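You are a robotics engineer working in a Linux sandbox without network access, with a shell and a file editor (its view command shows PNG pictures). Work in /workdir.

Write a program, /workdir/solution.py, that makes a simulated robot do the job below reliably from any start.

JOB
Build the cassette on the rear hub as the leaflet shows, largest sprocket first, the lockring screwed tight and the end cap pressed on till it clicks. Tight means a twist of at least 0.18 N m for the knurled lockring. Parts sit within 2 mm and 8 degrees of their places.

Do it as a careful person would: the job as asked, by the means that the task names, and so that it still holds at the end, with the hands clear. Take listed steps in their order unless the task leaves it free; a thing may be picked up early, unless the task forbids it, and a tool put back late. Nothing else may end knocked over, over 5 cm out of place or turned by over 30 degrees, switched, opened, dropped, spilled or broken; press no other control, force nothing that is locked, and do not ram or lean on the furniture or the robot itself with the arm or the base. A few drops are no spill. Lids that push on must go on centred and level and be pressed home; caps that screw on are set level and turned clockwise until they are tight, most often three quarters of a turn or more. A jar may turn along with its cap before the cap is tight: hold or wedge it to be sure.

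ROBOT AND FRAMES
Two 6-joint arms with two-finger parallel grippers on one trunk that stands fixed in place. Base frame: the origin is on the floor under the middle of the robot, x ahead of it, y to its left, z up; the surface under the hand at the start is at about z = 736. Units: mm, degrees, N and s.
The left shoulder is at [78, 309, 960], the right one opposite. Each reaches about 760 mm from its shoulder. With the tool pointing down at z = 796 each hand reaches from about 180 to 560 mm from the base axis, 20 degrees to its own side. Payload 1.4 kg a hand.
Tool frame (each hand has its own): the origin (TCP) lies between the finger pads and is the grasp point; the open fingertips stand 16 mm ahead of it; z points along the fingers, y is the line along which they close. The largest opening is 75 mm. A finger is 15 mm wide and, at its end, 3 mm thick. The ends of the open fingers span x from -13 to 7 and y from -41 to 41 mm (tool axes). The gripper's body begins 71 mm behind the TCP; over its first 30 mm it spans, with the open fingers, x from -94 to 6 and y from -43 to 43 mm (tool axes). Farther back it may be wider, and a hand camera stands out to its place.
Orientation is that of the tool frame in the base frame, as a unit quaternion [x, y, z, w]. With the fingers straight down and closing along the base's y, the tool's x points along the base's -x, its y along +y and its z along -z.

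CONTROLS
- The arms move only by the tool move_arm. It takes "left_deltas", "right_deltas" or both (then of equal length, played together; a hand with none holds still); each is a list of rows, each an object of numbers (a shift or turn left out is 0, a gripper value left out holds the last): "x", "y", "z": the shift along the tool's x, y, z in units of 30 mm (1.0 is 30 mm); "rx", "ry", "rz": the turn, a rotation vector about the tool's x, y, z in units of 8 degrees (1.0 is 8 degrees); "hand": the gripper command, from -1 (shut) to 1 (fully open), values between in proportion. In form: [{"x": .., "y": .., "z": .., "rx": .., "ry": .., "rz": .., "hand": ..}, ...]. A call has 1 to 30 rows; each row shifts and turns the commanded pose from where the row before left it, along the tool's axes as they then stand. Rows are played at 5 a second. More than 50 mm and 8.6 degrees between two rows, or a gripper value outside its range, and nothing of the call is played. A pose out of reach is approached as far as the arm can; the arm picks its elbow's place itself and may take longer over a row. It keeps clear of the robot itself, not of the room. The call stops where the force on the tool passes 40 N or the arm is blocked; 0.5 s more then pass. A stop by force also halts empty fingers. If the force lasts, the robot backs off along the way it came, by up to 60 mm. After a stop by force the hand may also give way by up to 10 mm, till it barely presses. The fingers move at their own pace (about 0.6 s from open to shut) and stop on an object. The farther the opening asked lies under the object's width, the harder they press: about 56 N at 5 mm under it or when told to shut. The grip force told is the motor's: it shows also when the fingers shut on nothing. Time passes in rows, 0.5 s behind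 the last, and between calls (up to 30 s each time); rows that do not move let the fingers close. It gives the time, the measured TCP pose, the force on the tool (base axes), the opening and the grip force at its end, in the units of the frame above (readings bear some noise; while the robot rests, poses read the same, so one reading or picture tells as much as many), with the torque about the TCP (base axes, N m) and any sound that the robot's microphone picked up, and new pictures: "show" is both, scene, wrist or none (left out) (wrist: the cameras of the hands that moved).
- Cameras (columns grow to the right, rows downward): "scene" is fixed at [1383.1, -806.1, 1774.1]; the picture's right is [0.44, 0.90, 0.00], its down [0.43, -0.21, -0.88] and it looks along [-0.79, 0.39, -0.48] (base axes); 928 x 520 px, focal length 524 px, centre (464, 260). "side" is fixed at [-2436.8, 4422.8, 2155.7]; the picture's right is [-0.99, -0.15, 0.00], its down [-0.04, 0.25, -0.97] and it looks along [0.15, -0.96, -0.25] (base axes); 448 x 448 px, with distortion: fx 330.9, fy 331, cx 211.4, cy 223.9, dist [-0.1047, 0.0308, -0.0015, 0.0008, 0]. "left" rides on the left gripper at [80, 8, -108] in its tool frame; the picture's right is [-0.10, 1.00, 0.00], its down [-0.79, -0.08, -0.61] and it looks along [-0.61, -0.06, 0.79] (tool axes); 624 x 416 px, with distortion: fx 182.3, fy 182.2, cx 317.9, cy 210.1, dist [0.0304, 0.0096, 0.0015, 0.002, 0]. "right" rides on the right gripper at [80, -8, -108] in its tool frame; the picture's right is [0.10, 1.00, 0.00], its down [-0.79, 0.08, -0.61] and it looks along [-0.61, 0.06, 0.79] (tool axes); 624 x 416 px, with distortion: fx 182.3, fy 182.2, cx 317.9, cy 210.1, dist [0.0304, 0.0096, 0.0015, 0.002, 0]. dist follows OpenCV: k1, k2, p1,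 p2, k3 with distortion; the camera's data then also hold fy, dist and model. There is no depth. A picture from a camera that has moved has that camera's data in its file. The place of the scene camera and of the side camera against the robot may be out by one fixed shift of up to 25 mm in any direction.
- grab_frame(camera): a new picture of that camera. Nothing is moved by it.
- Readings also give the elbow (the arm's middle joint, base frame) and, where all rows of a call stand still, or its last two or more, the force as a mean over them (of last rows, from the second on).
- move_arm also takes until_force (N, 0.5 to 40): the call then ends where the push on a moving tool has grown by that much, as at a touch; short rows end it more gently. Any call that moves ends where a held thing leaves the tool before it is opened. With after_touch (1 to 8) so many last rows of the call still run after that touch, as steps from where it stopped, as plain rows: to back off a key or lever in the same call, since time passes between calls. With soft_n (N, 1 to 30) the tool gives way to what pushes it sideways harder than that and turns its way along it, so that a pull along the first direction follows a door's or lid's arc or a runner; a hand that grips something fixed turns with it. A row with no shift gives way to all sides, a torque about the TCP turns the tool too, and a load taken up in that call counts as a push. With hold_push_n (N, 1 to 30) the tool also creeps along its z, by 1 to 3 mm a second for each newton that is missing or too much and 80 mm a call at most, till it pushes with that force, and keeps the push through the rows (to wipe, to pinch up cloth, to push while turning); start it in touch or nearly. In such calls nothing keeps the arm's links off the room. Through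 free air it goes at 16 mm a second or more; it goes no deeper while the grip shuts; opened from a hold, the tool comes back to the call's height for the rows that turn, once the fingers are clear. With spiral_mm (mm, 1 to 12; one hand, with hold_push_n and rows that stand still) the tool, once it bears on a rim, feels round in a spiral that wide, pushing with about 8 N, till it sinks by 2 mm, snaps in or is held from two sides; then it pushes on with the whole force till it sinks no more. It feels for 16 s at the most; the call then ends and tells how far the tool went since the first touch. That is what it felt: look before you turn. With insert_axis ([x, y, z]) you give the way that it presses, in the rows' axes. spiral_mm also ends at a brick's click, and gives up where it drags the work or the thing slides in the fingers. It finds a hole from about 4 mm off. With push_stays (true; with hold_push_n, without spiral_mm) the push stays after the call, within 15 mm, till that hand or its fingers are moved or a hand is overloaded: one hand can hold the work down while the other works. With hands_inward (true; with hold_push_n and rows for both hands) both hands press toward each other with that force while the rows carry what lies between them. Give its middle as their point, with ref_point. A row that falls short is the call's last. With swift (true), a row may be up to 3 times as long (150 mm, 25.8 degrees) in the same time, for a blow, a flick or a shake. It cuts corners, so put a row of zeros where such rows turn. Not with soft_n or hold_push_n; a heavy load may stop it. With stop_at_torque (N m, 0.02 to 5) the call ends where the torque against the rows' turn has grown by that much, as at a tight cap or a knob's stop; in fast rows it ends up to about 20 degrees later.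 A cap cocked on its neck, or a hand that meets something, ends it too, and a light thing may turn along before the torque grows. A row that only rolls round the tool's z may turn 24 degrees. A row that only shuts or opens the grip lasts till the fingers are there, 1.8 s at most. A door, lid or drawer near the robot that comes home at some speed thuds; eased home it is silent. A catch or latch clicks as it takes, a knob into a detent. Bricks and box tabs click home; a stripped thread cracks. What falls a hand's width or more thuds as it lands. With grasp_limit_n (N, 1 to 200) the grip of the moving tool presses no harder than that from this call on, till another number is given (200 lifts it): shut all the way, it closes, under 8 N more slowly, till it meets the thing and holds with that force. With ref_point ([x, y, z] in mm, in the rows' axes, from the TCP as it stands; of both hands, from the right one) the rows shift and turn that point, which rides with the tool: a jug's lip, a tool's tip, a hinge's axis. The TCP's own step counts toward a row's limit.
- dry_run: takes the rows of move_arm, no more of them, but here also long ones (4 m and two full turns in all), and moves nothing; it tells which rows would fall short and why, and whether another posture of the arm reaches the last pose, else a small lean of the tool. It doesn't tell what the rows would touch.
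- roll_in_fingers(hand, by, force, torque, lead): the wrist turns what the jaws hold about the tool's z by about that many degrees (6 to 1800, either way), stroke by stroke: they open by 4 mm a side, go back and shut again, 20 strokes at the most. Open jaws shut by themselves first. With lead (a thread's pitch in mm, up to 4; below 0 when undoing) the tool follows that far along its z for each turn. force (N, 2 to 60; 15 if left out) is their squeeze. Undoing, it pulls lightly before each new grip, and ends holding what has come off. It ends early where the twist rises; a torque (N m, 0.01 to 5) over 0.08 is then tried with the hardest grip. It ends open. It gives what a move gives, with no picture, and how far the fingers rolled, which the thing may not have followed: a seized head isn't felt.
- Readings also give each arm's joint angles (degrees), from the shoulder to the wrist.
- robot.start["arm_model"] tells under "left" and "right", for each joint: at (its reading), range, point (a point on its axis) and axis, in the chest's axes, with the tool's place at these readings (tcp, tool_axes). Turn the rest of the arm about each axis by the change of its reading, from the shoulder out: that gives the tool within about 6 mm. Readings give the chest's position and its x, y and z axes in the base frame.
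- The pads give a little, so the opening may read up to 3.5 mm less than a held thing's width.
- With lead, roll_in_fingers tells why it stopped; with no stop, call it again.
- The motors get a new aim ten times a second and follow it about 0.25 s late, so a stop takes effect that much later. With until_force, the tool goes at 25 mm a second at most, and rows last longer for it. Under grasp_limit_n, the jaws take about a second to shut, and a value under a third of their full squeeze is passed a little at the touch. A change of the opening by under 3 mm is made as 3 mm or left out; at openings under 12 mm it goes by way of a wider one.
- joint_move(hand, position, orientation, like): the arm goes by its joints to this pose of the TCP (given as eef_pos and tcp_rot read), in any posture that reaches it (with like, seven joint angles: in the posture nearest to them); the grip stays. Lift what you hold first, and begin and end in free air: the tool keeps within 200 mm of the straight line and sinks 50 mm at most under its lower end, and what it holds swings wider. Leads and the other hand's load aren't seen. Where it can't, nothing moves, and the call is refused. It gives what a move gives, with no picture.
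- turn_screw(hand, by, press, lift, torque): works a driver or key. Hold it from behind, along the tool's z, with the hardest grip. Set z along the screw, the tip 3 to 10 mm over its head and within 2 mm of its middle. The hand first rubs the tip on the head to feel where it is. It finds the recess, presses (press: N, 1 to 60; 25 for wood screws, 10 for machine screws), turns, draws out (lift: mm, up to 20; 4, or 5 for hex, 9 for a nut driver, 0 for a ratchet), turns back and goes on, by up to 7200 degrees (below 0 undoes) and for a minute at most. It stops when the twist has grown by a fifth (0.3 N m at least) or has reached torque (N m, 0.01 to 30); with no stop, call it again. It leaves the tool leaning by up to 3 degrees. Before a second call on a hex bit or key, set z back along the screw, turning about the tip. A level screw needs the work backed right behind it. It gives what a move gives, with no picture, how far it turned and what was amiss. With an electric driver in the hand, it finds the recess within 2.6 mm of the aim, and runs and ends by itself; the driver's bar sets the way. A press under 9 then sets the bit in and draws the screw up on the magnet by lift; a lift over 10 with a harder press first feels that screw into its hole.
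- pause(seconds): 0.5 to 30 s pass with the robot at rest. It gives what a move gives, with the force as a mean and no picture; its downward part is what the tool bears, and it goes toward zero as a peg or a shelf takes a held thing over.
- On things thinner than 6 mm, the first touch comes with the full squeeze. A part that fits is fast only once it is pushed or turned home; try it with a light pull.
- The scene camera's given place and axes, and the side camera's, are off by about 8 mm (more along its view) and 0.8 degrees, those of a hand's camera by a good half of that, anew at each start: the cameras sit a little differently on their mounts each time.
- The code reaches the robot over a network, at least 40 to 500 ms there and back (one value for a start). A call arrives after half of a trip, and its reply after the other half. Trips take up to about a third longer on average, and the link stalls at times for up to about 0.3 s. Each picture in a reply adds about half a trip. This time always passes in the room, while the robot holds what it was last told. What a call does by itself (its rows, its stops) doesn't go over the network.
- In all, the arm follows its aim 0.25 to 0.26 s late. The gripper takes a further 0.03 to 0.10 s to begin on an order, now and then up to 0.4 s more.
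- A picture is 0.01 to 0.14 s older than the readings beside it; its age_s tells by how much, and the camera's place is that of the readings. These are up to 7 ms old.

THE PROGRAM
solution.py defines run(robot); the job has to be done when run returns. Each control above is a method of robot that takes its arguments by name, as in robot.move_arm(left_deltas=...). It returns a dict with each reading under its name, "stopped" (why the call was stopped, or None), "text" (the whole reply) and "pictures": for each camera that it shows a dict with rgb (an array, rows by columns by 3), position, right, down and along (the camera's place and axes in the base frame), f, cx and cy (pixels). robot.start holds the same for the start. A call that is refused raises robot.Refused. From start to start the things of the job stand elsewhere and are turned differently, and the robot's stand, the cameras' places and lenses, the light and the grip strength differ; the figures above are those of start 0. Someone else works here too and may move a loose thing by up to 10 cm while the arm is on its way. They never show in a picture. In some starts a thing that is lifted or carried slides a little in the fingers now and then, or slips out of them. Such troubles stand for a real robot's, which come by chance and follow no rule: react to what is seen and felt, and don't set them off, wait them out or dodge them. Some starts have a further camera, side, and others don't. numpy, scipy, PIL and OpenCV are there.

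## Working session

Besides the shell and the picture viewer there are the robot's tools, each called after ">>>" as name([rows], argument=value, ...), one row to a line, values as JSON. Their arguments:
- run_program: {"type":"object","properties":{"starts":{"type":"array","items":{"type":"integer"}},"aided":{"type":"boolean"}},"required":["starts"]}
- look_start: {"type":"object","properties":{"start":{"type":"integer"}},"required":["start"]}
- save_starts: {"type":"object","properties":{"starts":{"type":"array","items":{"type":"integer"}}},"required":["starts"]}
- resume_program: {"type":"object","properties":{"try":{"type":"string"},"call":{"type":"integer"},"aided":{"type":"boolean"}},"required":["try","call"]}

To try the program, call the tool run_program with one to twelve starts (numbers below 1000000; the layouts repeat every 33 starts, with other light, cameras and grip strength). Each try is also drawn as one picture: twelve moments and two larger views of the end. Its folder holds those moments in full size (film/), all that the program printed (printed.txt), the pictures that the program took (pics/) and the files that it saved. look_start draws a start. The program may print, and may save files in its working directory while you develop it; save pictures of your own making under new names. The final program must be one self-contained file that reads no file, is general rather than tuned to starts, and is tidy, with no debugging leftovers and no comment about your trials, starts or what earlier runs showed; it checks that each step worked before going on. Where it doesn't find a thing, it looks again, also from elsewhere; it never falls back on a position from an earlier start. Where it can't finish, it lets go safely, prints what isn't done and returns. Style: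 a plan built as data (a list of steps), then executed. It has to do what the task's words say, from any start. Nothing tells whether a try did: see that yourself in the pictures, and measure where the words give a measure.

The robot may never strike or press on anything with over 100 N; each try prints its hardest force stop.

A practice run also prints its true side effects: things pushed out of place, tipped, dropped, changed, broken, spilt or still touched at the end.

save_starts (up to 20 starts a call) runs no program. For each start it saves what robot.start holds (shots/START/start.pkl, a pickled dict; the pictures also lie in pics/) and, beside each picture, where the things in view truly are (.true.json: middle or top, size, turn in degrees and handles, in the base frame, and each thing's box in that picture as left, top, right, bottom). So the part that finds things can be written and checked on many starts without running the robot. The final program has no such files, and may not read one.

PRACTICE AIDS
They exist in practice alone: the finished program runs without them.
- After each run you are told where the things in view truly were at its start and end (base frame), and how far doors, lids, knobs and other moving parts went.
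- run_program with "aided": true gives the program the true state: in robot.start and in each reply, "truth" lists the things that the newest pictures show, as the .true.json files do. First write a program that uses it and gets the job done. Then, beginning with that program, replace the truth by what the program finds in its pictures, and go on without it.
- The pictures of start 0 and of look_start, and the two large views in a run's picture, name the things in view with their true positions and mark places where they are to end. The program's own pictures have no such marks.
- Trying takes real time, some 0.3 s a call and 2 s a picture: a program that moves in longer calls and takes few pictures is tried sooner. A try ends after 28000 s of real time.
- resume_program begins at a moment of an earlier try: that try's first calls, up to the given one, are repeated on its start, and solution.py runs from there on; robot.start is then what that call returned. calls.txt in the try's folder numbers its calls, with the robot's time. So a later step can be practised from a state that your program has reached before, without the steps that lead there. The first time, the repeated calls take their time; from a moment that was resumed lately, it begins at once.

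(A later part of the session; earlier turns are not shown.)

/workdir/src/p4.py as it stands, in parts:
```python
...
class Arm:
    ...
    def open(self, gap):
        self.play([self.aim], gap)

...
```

```bash
cd /workdir; sed -e 's/ p\[/ [/' runs/014*/log.txt | grep -E "stroke|stop|closed|grasp|watch" | cut -c1-200; tail -32 runs/014*/log.txt | cut -c1-220
```

```text
grasp lockring right tilt 30 headings 30.00 42.85
closed 37.20 39.00 51.90 [-0.3 -0.4 0.7 0.1 -0.1 -0.1]
watch 224.28 (50,240,42,10)
watch 224.28 (50,240,42,10)
   c968 t764 r 18r {'stop_at_torque': 0.3} [490.4 31.2 928.9] F[-6.5 -6.4 -2.7] M[0.12, -0.08, 0.08] g37.2/51  
stroke 0 147.16 ((eleven,(493.00,30.00,902.00),144.00,0),(knurle,(493.00,30.00,909.00),-39.00,0))
   c978 t778 r 18r {'stop_at_torque': 0.3} [489.9 32.1 923.9] F[-6.3 -6.3 0.2] M[0.01, -0.08, 0.11] g37.2/52  
stroke 1 146.92 ((eleven,(493.00,30.00,902.00),145.00,0),(knurle,(493.00,30.00,908.00),-129.00,0))
   c991 t794 r 18r {'stop_at_torque': 0.3} [491.5 30.4 926.8] F[-0.9 0.2 0.9] M[-0.15, -0.05, 0.02] g37.2/52  
stroke 2 146.72 ((eleven,(493.00,30.00,902.00),145.00,0),(knurle,(493.00,30.00,908.00),142.00,0))
   c998 t805 r 18r {'stop_at_torque': 0.3} [491.1 30.9 926.0] F[4.0 3.0 5.4] M[-0.17, 0.22, 0.09] g37.2/52  
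stroke 3 146.52 ((eleven,(493.00,30.00,902.00),145.00,0),(knurle,(493.00,30.00,908.00),53.00,0))
   c1006 t818 r 18r {'stop_at_torque': 0.3} [490.7 31.1 923.6] F[-6.6 -6.4 -0.4] M[-0.24, 0.01, 0.1] g37.2/52  
stroke 4 146.18 ((eleven,(493.00,30.00,902.00),144.00,0),(knurle,(493.00,30.00,908.00),-37.00,0))
   c1020 t836 r 18r {'stop_at_torque': 0.3} [490.3 30.5 924.0] F[0.7 0.1 4.3] M[-0.25, 0.17, 0.06] g37.2/52  
stroke 5 146.00 ((eleven,(493.00,30.00,902.00),144.00,0),(knurle,(493.00,30.00,907.00),-128.00,0))
   c1034 t853 r 18r {'stop_at_torque': 0.3} [490.2 31.4 924.3] F[-7.2 -5.5 0.2] M[0.15, -0.11, 0.05] g37.2/52  
stroke 6 145.67 ((eleven,(493.00,30.00,902.00),146.00,0),(knurle,(493.00,30.00,907.00),143.00,0))
   c1048 t871 r 18r {'stop_at_torque': 0.3} [492.3 30.9 928.2] F[-1.8 -1.3 3.0] M[-0.27, 0.11, 0.05] g37.2/52  
stroke 7 145.46 ((eleven,(493.00,30.00,902.00),146.00,0),(knurle,(493.00,30.00,907.00),53.00,0))
   c1055 t883 r 18r {'stop_at_torque': 0.3} [491.2 31.1 925.8] F[-5.1 -4.3 0.2] M[-0.19, 0.05, 0.09] g37.2/52  
stroke 8 145.17 ((eleven,(493.00,30.00,902.00),146.00,0),(knurle,(493.00,30.00,907.00),-36.00,0))
   c1063 t895 r 18r {'stop_at_torque': 0.3} [491.3 31.0 925.8] F[-6.0 -5.1 0.4] M[-0.17, 0.09, 0.11] g37.2/52  
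stroke 9 144.61 ((eleven,(493.00,31.00,903.00),145.00,0),(knurle,(493.00,30.00,906.00),-125.00,0))
   c1070 t907 r 18r {'stop_at_torque': 0.3} [491.8 31.0 925.4] F[-4.9 -4.3 0.7] M[-0.15, 0.07, 0.06] g37.2/52  
stroke 10 144.32 ((eleven,(493.00,31.00,903.00),145.00,0),(knurle,(493.00,30.00,906.00),145.00,0))
   c1077 t918 r 18r {'stop_at_torque': 0.3} [491.0 31.6 925.7] F[-6.5 -6.5 -0.7] M[0.0, -0.05, 0.1] g37.2/52  
stroke 11 143.90 ((eleven,(493.00,31.00,903.00),145.00,0),(knurle,(493.00,30.00,906.00),56.00,0))
   c1085 t931 r 18r {'stop_at_torque': 0.3} [490.5 31.9 925.0] F[-6.5 -6.7 0.2] M[0.4, -0.14, 0.25] g37.2/52  
stroke 12 144.06 ((eleven,(493.00,30.00,902.00),146.00,0),(knurle,(493.00,30.00,906.00),-33.00,0))
   c1092 t939 r 18r {'stop_at_torque': 0.3} [492.1 29.6 925.2] F[-6.4 -2.9 -3.2] M[0.13, -0.07, -0.18] g37.2/52 stopped in row 3 (right hand): the torque grew by the amount asked; the commanded pose i
stop ((knurle,(493.00,30.00,906.00),-33.00,0)) (0.13,-0.07,-0.18)
more 35.78 39.59 (0.08,0.18,0.46) ((eleven,(493.00,30.00,902.00),146.00,0),(knurle,(493.00,30.00,906.00),-35.00,0))
   c1097 t942 r 1r  p[491.9 30.8 925.4] F[7.1 3.9 3.3] M[0.01, -0.03, 0.35] g37.2/52  
look right #50 0.56 [0.4 -0.9 -0.6 -0.2 0.0 -0.2]
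more 32.78 36.12 (0.01,-0.03,0.35) ((eleven,(493.00,30.00,902.00),146.00,0),(knurle,(493.00,30.00,906.00),-35.00,0))
   c1099 t943 r 1r  p[492.3 31.4 924.9] F[-1.6 -1.5 0.7] M[0.02, -0.04, 0.41] g37.2/52  
look right #51 0.57 [-0.2 0.2 0.4 0.1 -0.1 0.0]
more 29.78 33.53 (0.02,-0.04,0.41) ((eleven,(493.00,30.00,902.00),146.00,0),(knurle,(493.00,30.00,906.00),-35.00,0))
   c1101 t944 r 1r  p[492.0 31.0 925.2] F[6.6 3.2 2.2] M[0.02, -0.04, 0.49] g37.2/52  
look right #52 0.57 [0.1 -0.2 -0.3 -0.1 0.1 0.2]
more 26.78 31.12 (0.02,-0.04,0.49) ((eleven,(493.00,30.00,902.00),146.00,0),(knurle,(493.00,30.00,906.00),-35.00,0))
   c1103 t945 r 1r  p[491.6 30.3 925.5] F[7.4 3.2 2.8] M[-0.04, 0.0, 0.61] g37.2/52  
look right #53 0.57 [-0.1 -0.0 -0.4 0.1 -0.0 -0.0]
more 23.78 28.42 (-0.04,0.00,0.61) ((eleven,(493.00,30.00,902.00),146.00,0),(knurle,(493.00,30.00,906.00),-35.00,0))
   c1105 t946 r 1r  p[491.5 30.1 925.4] F[7.4 3.2 2.3] M[0.0, 0.16, 0.76] g37.2/52  
look right #54 0.56 [-0.1 0.2 0.3 -0.0 0.0 0.1]
more 20.78 26.51 (0.00,0.16,0.76) ((eleven,(493.00,30.00,902.00),145.00,0),(knurle,(493.00,30.00,906.00),-36.00,0))
   c1107 t947 r 1r  p[490.4 30.1 925.2] F[6.9 2.6 3.2] M[0.02, 0.19, 0.81] g37.2/52  
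look right #55 0.53 [1.7 0.7 -0.1 -0.0 -0.0 0.3]
more 17.78 23.71 (0.02,0.19,0.81) ((eleven,(492.00,29.00,902.00),143.00,0),(knurle,(492.00,29.00,906.00),-38.00,0))
   c1109 t948 r 1r  p[489.0 29.5 925.3] F[5.8 1.0 4.0] M[0.12, 0.25, 0.75] g37.2/52  
look right #56 0.49 [1.0 0.2 -0.1 -0.1 0.3 -0.1]
more 14.78 20.20 (0.12,0.25,0.75) ((eleven,(491.00,28.00,902.00),140.00,0),(knurle,(491.00,28.00,906.00),-41.00,0))
   c1111 t949 r 1r  p[487.9 28.5 925.3] F[7.1 3.2 2.7] M[-0.01, 0.21, 0.78] g37.2/51  
look right #57 0.46 [-0.9 -1.9 2.0 -0.1 -0.2 -0.2]
   c1113 t950 r 0r {'seconds': 0.5} p[487.9 28.5 925.2] F[6.5 2.0 2.6] M[0.16, 0.21, 0.77] g37.2/52  
look right #58 0.47 [0.8 1.0 0.3 -0.1 0.1 0.3]
more 11.78 17.45 (0.16,0.21,0.77) ((eleven,(489.00,28.00,902.00),138.00,0),(knurle,(489.00,27.00,906.00),-43.00,0))
   c1115 t952 r 1r  p[486.7 27.7 924.9] F[-0.4 -1.3 0.8] M[0.07, 0.16, 0.73] g37.2/52  
look right #59 0.45 [-1.8 -4.4 -0.8 0.7 -0.3 -0.3]
   c1117 t953 r 0r {'seconds': 0.5} p[486.6 27.8 925.1] F[1.2 -1.2 1.1] M[0.2, 0.2, 0.78] g37.2/52  
look right #60 0.46 [-0.4 -1.3 1.2 -0.1 0.0 -0.3]
   c1119 t954 r 0r {'seconds': 0.5} p[486.6 27.8 925.1] F[1.8 -2.0 1.5] M[0.21, 0.22, 0.79] g37.2/52  
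```

```bash
cd /workdir && sed -n '/c962 /,/c1000 /p;/c1056 /,/c1078 /p' runs/014*/log.txt | sed -e "s/{'stop_at_torque': 0.3}/T/" | cut -c1-130
```

```text
   c962 t755 r 4r {'until_force': 15} p[491.8 27.7 930.5] F[3.8 3.8 -0.3] M[-0.01, 0.0, -0.02] g37.2/51  
look right #20 0.56 [0.0 0.1 0.1 0.0 0.1 0.1]
look left #21 0.63 [-0.0 0.0 -0.1 -0.0 -0.0 0.0]
held lockring (#20,#21) 0.63 0.63 [0.1 -0.5 148.2 0.0 0.0] 0.00 slip [0.5 -0.2 1.0 0.0 0.0 -0.0]
watch 224.28 (50,240,42,10)
   c965 t756 l 1r  p[466.7 174.7 922.7] F[-3.9 1.8 -1.7] M[-0.02, -0.02, 0.02] g20.5/0  
   c966 t759 r 9r  p[493.0 25.7 936.0] F[-6.4 -2.8 -1.5] M[-0.03, -0.07, -0.05] g37.2/51  
   c967 t760 r 4r  p[492.8 26.3 929.5] F[1.4 0.8 1.7] M[-0.06, 0.03, -0.05] g37.2/52  
   c968 t764 r 18r T p[490.4 31.2 928.9] F[-6.5 -6.4 -2.7] M[0.12, -0.08, 0.08] g37.2/51  
   c969 t766 r 1r  p[491.8 31.1 929.6] F[-2.4 -2.7 -1.4] M[0.06, 0.04, 0.03] g49.0/0  
   c970 t770 r 16r  p[495.8 24.3 931.1] F[-6.8 -4.1 -1.0] M[0.01, -0.02, -0.04] g49.0/0  
look left #22 0.62 [-0.5 -1.5 -0.3 0.0 -0.1 -0.2]
look right #23 0.55 [0.2 -0.5 2.1 -0.2 -0.3 -0.2]
seated lockring (#22,#23) 0.71 [-0.2 0.1 0.2 -0.6 -0.3 -0.0]
stroke 0 147.16 ((eleven,(493.00,30.00,902.00),144.00,0),(knurle,(493.00,30.00,909.00),-39.00,0))
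   c973 t771 r 1r  p[493.0 25.7 924.8] F[6.7 4.1 0.2] M[-0.06, 0.02, -0.03] g49.0/0  
   c974 t772 r 1r  p[491.2 25.6 923.4] F[6.4 2.9 1.0] M[-0.02, 0.01, -0.02] g49.0/0  
   c975 t772 r 1r  p[493.0 26.9 927.1] F[-3.8 -3.5 -1.6] M[-0.03, -0.02, 0.0] g49.0/0  
   c976 t773 r 1r  p[493.3 27.2 925.2] F[5.4 4.1 0.9] M[-0.01, 0.06, 0.02] g49.0/0  
   c977 t774 r 1r  p[491.8 27.6 923.7] F[-4.2 -4.0 -0.5] M[0.12, 0.09, 0.05] g37.2/52  
   c978 t778 r 18r T p[489.9 32.1 923.9] F[-6.3 -6.3 0.2] M[0.01, -0.08, 0.11] g37.2/52  
   c979 t779 r 1r  p[491.1 32.3 923.9] F[4.6 5.0 2.2] M[-0.01, 0.09, 0.06] g49.0/0  
   c980 t783 r 16r  p[494.2 26.6 927.0] F[-4.2 -2.0 -1.5] M[-0.05, 0.03, -0.06] g49.0/0  
look left #24 0.62 [0.2 -0.0 0.1 0.0 0.1 0.0]
look right #25 0.55 [-0.5 -0.5 -1.2 -0.1 0.1 -0.1]
seated lockring (#24,#25) 0.71 [-0.2 0.3 -0.2 -0.3 -0.2 0.0]
stroke 1 146.92 ((eleven,(493.00,30.00,902.00),145.00,0),(knurle,(493.00,30.00,908.00),-129.00,0))
   c983 t784 r 1r  p[492.7 26.1 924.6] F[2.6 2.8 1.0] M[-0.01, 0.02, 0.01] g49.0/0  
   c984 t785 r 1r  p[493.8 28.2 928.5] F[-0.8 -0.2 0.2] M[0.01, 0.01, -0.03] g49.0/0  
   c985 t786 r 1r  p[492.0 26.3 924.1] F[5.3 3.1 0.2] M[-0.05, 0.02, -0.06] g49.0/0  
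   c986 t787 r 1r  p[491.9 26.6 924.6] F[3.1 1.6 0.1] M[0.0, 0.03, 0.02] g49.0/0  
   c987 t787 r 1r  p[494.7 28.1 929.6] F[-6.7 -4.1 -1.3] M[0.02, -0.04, -0.05] g49.0/0  
   c988 t788 r 1r  p[492.0 26.3 923.6] F[6.9 3.5 1.2] M[-0.04, -0.01, -0.03] g49.0/0  
   c989 t789 r 1r  p[493.6 27.2 927.0] F[-5.6 -3.9 -2.3] M[-0.01, -0.03, 0.0] g49.0/0  
   c990 t790 r 1r  p[492.1 27.9 926.7] F[5.7 3.0 3.8] M[-0.02, 0.24, 0.07] g37.2/52  
   c991 t794 r 18r T p[491.5 30.4 926.8] F[-0.9 0.2 0.9] M[-0.15, -0.05, 0.02] g37.2/52  
   c992 t795 r 1r  p[493.3 32.5 929.1] F[-4.7 -3.6 -1.2] M[0.03, -0.04, 0.02] g49.0/0  
   c993 t799 r 16r  p[494.5 27.8 928.9] F[-7.7 -4.4 -0.7] M[0.02, -0.04, -0.01] g49.0/0  
look left #26 0.62 [-0.1 -0.1 0.1 0.0 -0.0 0.0]
look right #27 0.55 [0.5 0.4 1.0 0.1 -0.1 -0.0]
seated lockring (#26,#27) 0.70 [-0.2 0.1 -0.2 -0.4 -0.3 0.0]
stroke 2 146.72 ((eleven,(493.00,30.00,902.00),145.00,0),(knurle,(493.00,30.00,908.00),142.00,0))
   c996 t800 r 1r  p[493.3 27.4 925.4] F[-5.9 -2.9 -1.8] M[-0.04, -0.01, -0.04] g49.0/0  
   c997 t801 r 1r  p[492.9 27.5 925.7] F[4.5 2.3 4.1] M[-0.07, 0.05, 0.04] g37.2/52  
   c998 t805 r 18r T p[491.1 30.9 926.0] F[4.0 3.0 5.4] M[-0.17, 0.22, 0.09] g37.2/52  
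   c999 t807 r 1r  p[492.6 31.2 926.4] F[-5.0 -3.8 -1.1] M[0.0, -0.04, 0.02] g49.0/0  
   c1000 t810 r 16r  p[492.4 25.9 927.8] F[-6.0 -3.4 -2.1] M[-0.02, -0.07, -0.07] g49.0/0  
   c1056 t884 r 1r  p[490.7 31.5 924.8] F[0.0 1.2 1.6] M[-0.01, 0.02, 0.03] g49.4/0  
   c1057 t887 r 16r  p[492.8 26.6 927.4] F[-6.8 -3.9 -2.2] M[-0.02, -0.02, -0.06] g49.4/0  
look left #38 0.63 [-0.1 -0.0 -0.0 0.0 -0.0 0.0]
look right #39 0.55 [-0.0 -0.2 -0.2 -0.1 -0.1 0.1]
seated lockring (#38,#39) 0.71 [-0.2 -0.2 -0.3 -0.5 -0.2 0.0]
stroke 8 145.17 ((eleven,(493.00,30.00,902.00),146.00,0),(knurle,(493.00,30.00,907.00),-36.00,0))
   c1060 t889 r 1r  p[491.6 26.5 925.8] F[-3.7 -2.5 -1.0] M[-0.08, 0.04, 0.01] g49.4/0  
   c1061 t889 r 1r  p[493.2 27.0 926.0] F[-7.0 -3.0 -2.1] M[-0.02, 0.02, -0.03] g49.4/0  
   c1062 t891 r 1r  p[492.8 27.5 926.2] F[4.4 2.4 5.1] M[-0.09, -0.01, -0.02] g37.2/52  
   c1063 t895 r 18r T p[491.3 31.0 925.8] F[-6.0 -5.1 0.4] M[-0.17, 0.09, 0.11] g37.2/52  
   c1064 t896 r 1r  p[492.0 31.6 924.8] F[0.5 0.1 0.4] M[0.03, 0.04, 0.05] g49.4/0  
   c1065 t900 r 16r  p[493.2 28.2 926.3] F[-6.7 -4.1 -1.8] M[0.0, -0.04, -0.04] g49.4/0  
look left #40 0.64 [-0.1 0.0 -0.1 -0.0 -0.0 0.0]
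look right #41 0.56 [0.3 -0.2 -0.3 0.2 -0.0 0.1]
seated lockring (#40,#41) 0.65 [-0.2 -0.0 -0.6 -0.3 -0.1 -0.0]
stroke 9 144.61 ((eleven,(493.00,31.00,903.00),145.00,0),(knurle,(493.00,30.00,906.00),-125.00,0))
   c1068 t901 r 1r  p[492.9 27.6 925.8] F[-5.8 -2.9 -2.0] M[0.02, -0.05, -0.03] g49.4/0  
   c1069 t903 r 1r  p[492.8 27.8 925.9] F[6.2 2.6 5.9] M[-0.09, 0.05, 0.01] g37.2/51  
   c1070 t907 r 18r T p[491.8 31.0 925.4] F[-4.9 -4.3 0.7] M[-0.15, 0.07, 0.06] g37.2/52  
   c1071 t908 r 1r  p[492.4 31.5 923.9] F[3.2 2.6 0.6] M[0.0, 0.01, 0.04] g49.4/0  
   c1072 t912 r 16r  p[493.9 27.0 924.6] F[-6.8 -3.1 -1.7] M[-0.02, -0.03, -0.06] g49.4/0  
look left #42 0.64 [-0.1 0.0 -0.0 -0.0 -0.0 0.0]
look right #43 0.56 [-0.2 0.0 -0.2 -0.1 0.1 -0.1]
seated lockring (#42,#43) 0.63 [-0.2 -0.1 -0.3 -0.2 -0.1 -0.0]
stroke 10 144.32 ((eleven,(493.00,31.00,903.00),145.00,0),(knurle,(493.00,30.00,906.00),145.00,0))
   c1075 t913 r 1r  p[493.7 27.1 926.0] F[-5.1 -3.0 -1.2] M[-0.02, -0.03, -0.04] g49.4/0  
   c1076 t914 r 1r  p[492.9 27.5 926.0] F[4.1 3.0 4.2] M[-0.03, 0.19, 0.03] g37.2/52  
   c1077 t918 r 18r T p[491.0 31.6 925.7] F[-6.5 -6.5 -0.7] M[0.0, -0.05, 0.1] g37.2/52  
   c1078 t920 r 1r  p[491.5 32.0 924.8] F[-4.0 -3.8 -1.5] M[0.01, 0.01, 0.03] g49.4/0  
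```

```bash
cd /workdir/dev && cat > t8.py <<'E'
import pickle,numpy as np
np.set_printoptions(precision=2,suppress=True,linewidth=200,floatmode='fixed',sign=' ')
D=pickle.load(open('../runs/010_start0/id.pkl','rb'))
for side in('left','right'):
  for kind in('a','tiny','z','slow','big','bigslow'):
    R=[d for d in D if d[0]==side and d[1]==kind]
    e=np.array([d[5] for d in R]);print(side,kind,'mean',e.mean(0)[:3],'sd',e.std(0))
R=[d for d in D if d[0]=='left']
for i in list(range(40,52))+list(range(62,76))+list(range(130,142)):
    d=R[i];J=d[10];dq=np.linalg.solve(J,d[4]);e=np.linalg.solve(J,d[5]);mv=dq+e-np.linalg.solve(J,R[i-1][5])
    tau=J.T@np.r_[np.array(d[6])*57.3/1000,d[7]]
    print(d[1][:4].ljust(4),'cmd',dq[:4],'moved',mv[:4],'err',e[:4],'tau',tau[:4])
E
python t8.py
```

```text
left a mean [-0.73 -0.86 -0.80] sd [ 0.62  0.40  0.97  0.07  0.13  0.08]
left tiny mean [-0.48 -0.78 -0.15] sd [ 0.12  0.19  0.09  0.03  0.01  0.04]
left z mean [-0.65 -0.42 -1.03] sd [ 0.72  0.45  0.88  0.09  0.17  0.07]
left slow mean [ 0.65 -0.49 -0.66] sd [ 0.77  0.53  1.17  0.11  0.18  0.09]
left big mean [ 2.19  0.17  0.22] sd [ 1.14  0.77  1.32  0.16  0.31  0.27]
left bigslow mean [ 3.58  2.47 -1.53] sd [ 1.05  1.64  1.62  0.22  0.30  0.23]
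right a mean [-0.26 -0.56 -0.54] sd [ 0.62  0.35  0.72  0.04  0.11  0.13]
right tiny mean [-0.06 -0.59 -0.69] sd [ 0.54  0.15  0.40  0.04  0.08  0.05]
right z mean [-0.08 -0.76 -0.28] sd [ 0.64  0.33  0.68  0.03  0.16  0.09]
right slow mean [-0.53 -1.30  0.05] sd [ 0.76  0.54  0.84  0.05  0.15  0.12]
right big mean [-0.88 -0.08 -0.68] sd [ 0.99  0.71  1.04  0.17  0.24  0.25]
right bigslow mean [ 0.20  0.23 -1.00] sd [ 1.12  0.89  1.26  0.12  0.22  0.23]
a    cmd [-0.06  0.18 -0.51  0.33] moved [-0.02  0.10 -0.28  0.18] err [-0.11 -0.10  0.32 -0.29] tau [ 0.09  0.45  1.05  0.83]
a    cmd [ 0.01  0.20  0.19 -0.38] moved [-0.03  0.24 -0.10 -0.04] err [-0.14 -0.06  0.03  0.06] tau [ 0.51  0.23  0.97  0.91]
a    cmd [ 0.28 -0.50  0.56 -0.06] moved [ 0.16 -0.18  0.47 -0.03] err [-0.25  0.26 -0.05  0.09] tau [ 0.01 -0.62 -1.44 -1.13]
a    cmd [-0.23 -0.13  0.18 -0.05] moved [-0.04 -0.18  0.20 -0.15] err [-0.06  0.21 -0.04 -0.01] tau [-0.20 -0.32 -1.12 -0.99]
a    cmd [-0.04  0.22 -0.57  0.35] moved [-0.07  0.16 -0.43  0.25] err [-0.09  0.15  0.10 -0.11] tau [-0.16  0.51  0.69  0.41]
a    cmd [ 0.05 -0.05  0.18 -0.14] moved [ 0.04 -0.02  0.04 -0.02] err [-0.10  0.17 -0.05  0.01] tau [-0.24  0.53  0.22 -0.07]
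a    cmd [-0.06 -0.02  0.16 -0.14] moved [-0.08 -0.13  0.40 -0.27] err [-0.11  0.07  0.19 -0.12] tau [-0.07 -0.32 -0.88 -0.74]
a    cmd [-0.03  0.21 -0.31  0.10] moved [-0.02 -0.01  0.02 -0.01] err [-0.10 -0.15  0.53 -0.23] tau [ 0.22 -0.45 -1.23 -1.02]
a    cmd [ 0.14  0.15 -0.41  0.25] moved [ 0.05  0.22 -0.66  0.22] err [-0.20 -0.09  0.28 -0.26] tau [-0.03  0.86  1.36  0.94]
a    cmd [-0.07 -0.12  0.23 -0.10] moved [ 0.00  0.00 -0.00  0.00] err [-0.13  0.03  0.05 -0.16] tau [ 0.07  0.70  1.41  1.08]
a    cmd [ 0.05 -0.08  0.28 -0.20] moved [ 0.06 -0.23  0.74 -0.40] err [-0.13 -0.11  0.51 -0.37] tau [ 0.09 -0.73 -1.07 -0.72]
a    cmd [-0.05  0.15 -0.25  0.10] moved [-0.08  0.17 -0.45  0.29] err [-0.15 -0.09  0.31 -0.18] tau [-0.02  0.49  0.89  0.66]
tiny cmd [ 0.02  0.04 -0.06  0.02] moved [-0.00 -0.00  0.00  0.00] err [-0.12 -0.16  0.31 -0.25] tau [ 0.16  0.36  1.07  0.94]
tiny cmd [-0.02 -0.06  0.10 -0.04] moved [-0.08 -0.03  0.07 -0.04] err [-0.17 -0.13  0.28 -0.25] tau [ 0.18  0.14  0.02 -0.03]
tiny cmd [-0.00  0.03 -0.09  0.07] moved [ 0.06  0.02 -0.05  0.03] err [-0.11 -0.14  0.32 -0.28] tau [-0.31  0.21  0.35  0.26]
tiny cmd [-0.02  0.04 -0.04  0.00] moved [ 0.00  0.00  0.00  0.00] err [-0.09 -0.17  0.36 -0.28] tau [ 0.53  0.40  0.74  0.56]
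tiny cmd [ 0.02 -0.09  0.14 -0.05] moved [ 0.00  0.00  0.00  0.00] err [-0.11 -0.09  0.22 -0.23] tau [ 0.15  0.45  0.65  0.44]
tiny cmd [-0.01  0.07 -0.13  0.07] moved [-0.00 -0.00  0.00 -0.00] err [-0.10 -0.15  0.35 -0.30] tau [-0.11  0.38  0.53  0.34]
tiny cmd [ 0.01  0.03 -0.02 -0.01] moved [-0.00 -0.00  0.00 -0.00] err [-0.11 -0.18  0.37 -0.29] tau [ 0.57  0.32  0.73  0.58]
tiny cmd [-0.00 -0.06  0.13 -0.07] moved [ 0.00 -0.00  0.00  0.00] err [-0.11 -0.11  0.24 -0.22] tau [-0.02  0.09  0.58  0.55]
tiny cmd [ 0.00  0.06 -0.11  0.05] moved [ 0.00  0.00 -0.00  0.00] err [-0.11 -0.17  0.35 -0.28] tau [ 0.20  0.41  0.70  0.49]
tiny cmd [-0.00 -0.03  0.05 -0.02] moved [ 0.00 -0.00  0.00 -0.00] err [-0.11 -0.14  0.30 -0.26] tau [ 0.09 -0.06  0.39  0.44]
tiny cmd [-0.00 -0.03  0.06 -0.03] moved [ 0.00  0.00 -0.00  0.00] err [-0.11 -0.12  0.24 -0.23] tau [ 0.39  0.65  0.91  0.58]
tiny cmd [-0.00  0.00 -0.02  0.02] moved [ 0.00  0.03 -0.06  0.05] err [-0.10 -0.09  0.21 -0.20] tau [ 0.03  0.82  1.16  0.76]
tiny cmd [ 0.00  0.01 -0.04  0.03] moved [ 0.00  0.00 -0.00  0.00] err [-0.11 -0.10  0.25 -0.22] tau [ 0.18  0.64  1.12  0.80]
tiny cmd [-0.00 -0.01  0.04 -0.03] moved [-0.00 -0.00  0.00 -0.00] err [-0.11 -0.09  0.20 -0.19] tau [-0.05  0.49  0.91  0.67]
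slow cmd [ 0.21  0.38 -0.45  0.07] moved [ 0.16  0.25 -0.80  0.06] err [-0.10  0.00 -0.01 -0.07] tau [-0.21  0.88  1.63  1.23]
slow cmd [-0.01 -0.13  0.05  0.07] moved [ 0.02 -0.03  0.01  0.02] err [-0.07  0.10 -0.06 -0.13] tau [ 0.02  0.81  1.23  0.83]
slow cmd [-0.16 -0.11  0.54 -0.42] moved [-0.10 -0.13  0.63 -0.28] err [-0.00  0.08  0.04  0.02] tau [-0.20 -0.43 -0.44 -0.22]
slow cmd [ 0.07  0.06 -0.28  0.22] moved [ 0.08  0.03 -0.10  0.06] err [ 0.00  0.05  0.22 -0.14] tau [ 0.19  0.93  1.12  0.66]
slow cmd [-0.14  0.35 -0.62  0.28] moved [-0.12  0.24 -0.80  0.24] err [ 0.03 -0.06  0.05 -0.18] tau [-0.14  0.89  1.83  1.42]
slow cmd [ 0.30 -0.72  1.38 -0.66] moved [ 0.08 -0.33  1.24 -0.43] err [-0.19  0.34 -0.09  0.04] tau [-0.27 -0.71 -1.66 -1.32]
slow cmd [-0.05  0.40 -1.09  0.69] moved [ 0.01  0.17 -0.74  0.19] err [-0.13  0.10  0.27 -0.45] tau [-0.60  0.68  1.13  0.79]
slow cmd [-0.18  0.37  0.01 -0.38] moved [-0.10  0.11 -0.21 -0.05] err [-0.05 -0.15  0.03 -0.11] tau [ 0.14 -0.61  0.27  0.63]
slow cmd [-0.05 -0.05 -0.37  0.42] moved [-0.02  0.03 -0.29  0.15] err [-0.03 -0.07  0.11 -0.38] tau [-0.04 -0.33 -0.53 -0.37]
slow cmd [ 0.13 -0.73  0.88 -0.15] moved [ 0.13 -0.32  0.72 -0.03] err [-0.03  0.34 -0.06 -0.26] tau [-0.42 -0.53 -1.59 -1.40]
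slow cmd [ 0.01  0.12 -0.02 -0.10] moved [ 0.00  0.00 -0.00  0.00] err [-0.04  0.22 -0.04 -0.16] tau [-0.19 -0.21 -0.90 -0.84]
slow cmd [-0.06  0.24 -0.31  0.07] moved [-0.18  0.03  0.02 -0.04] err [-0.16  0.01  0.29 -0.26] tau [-0.20  0.03 -0.30 -0.31]
```

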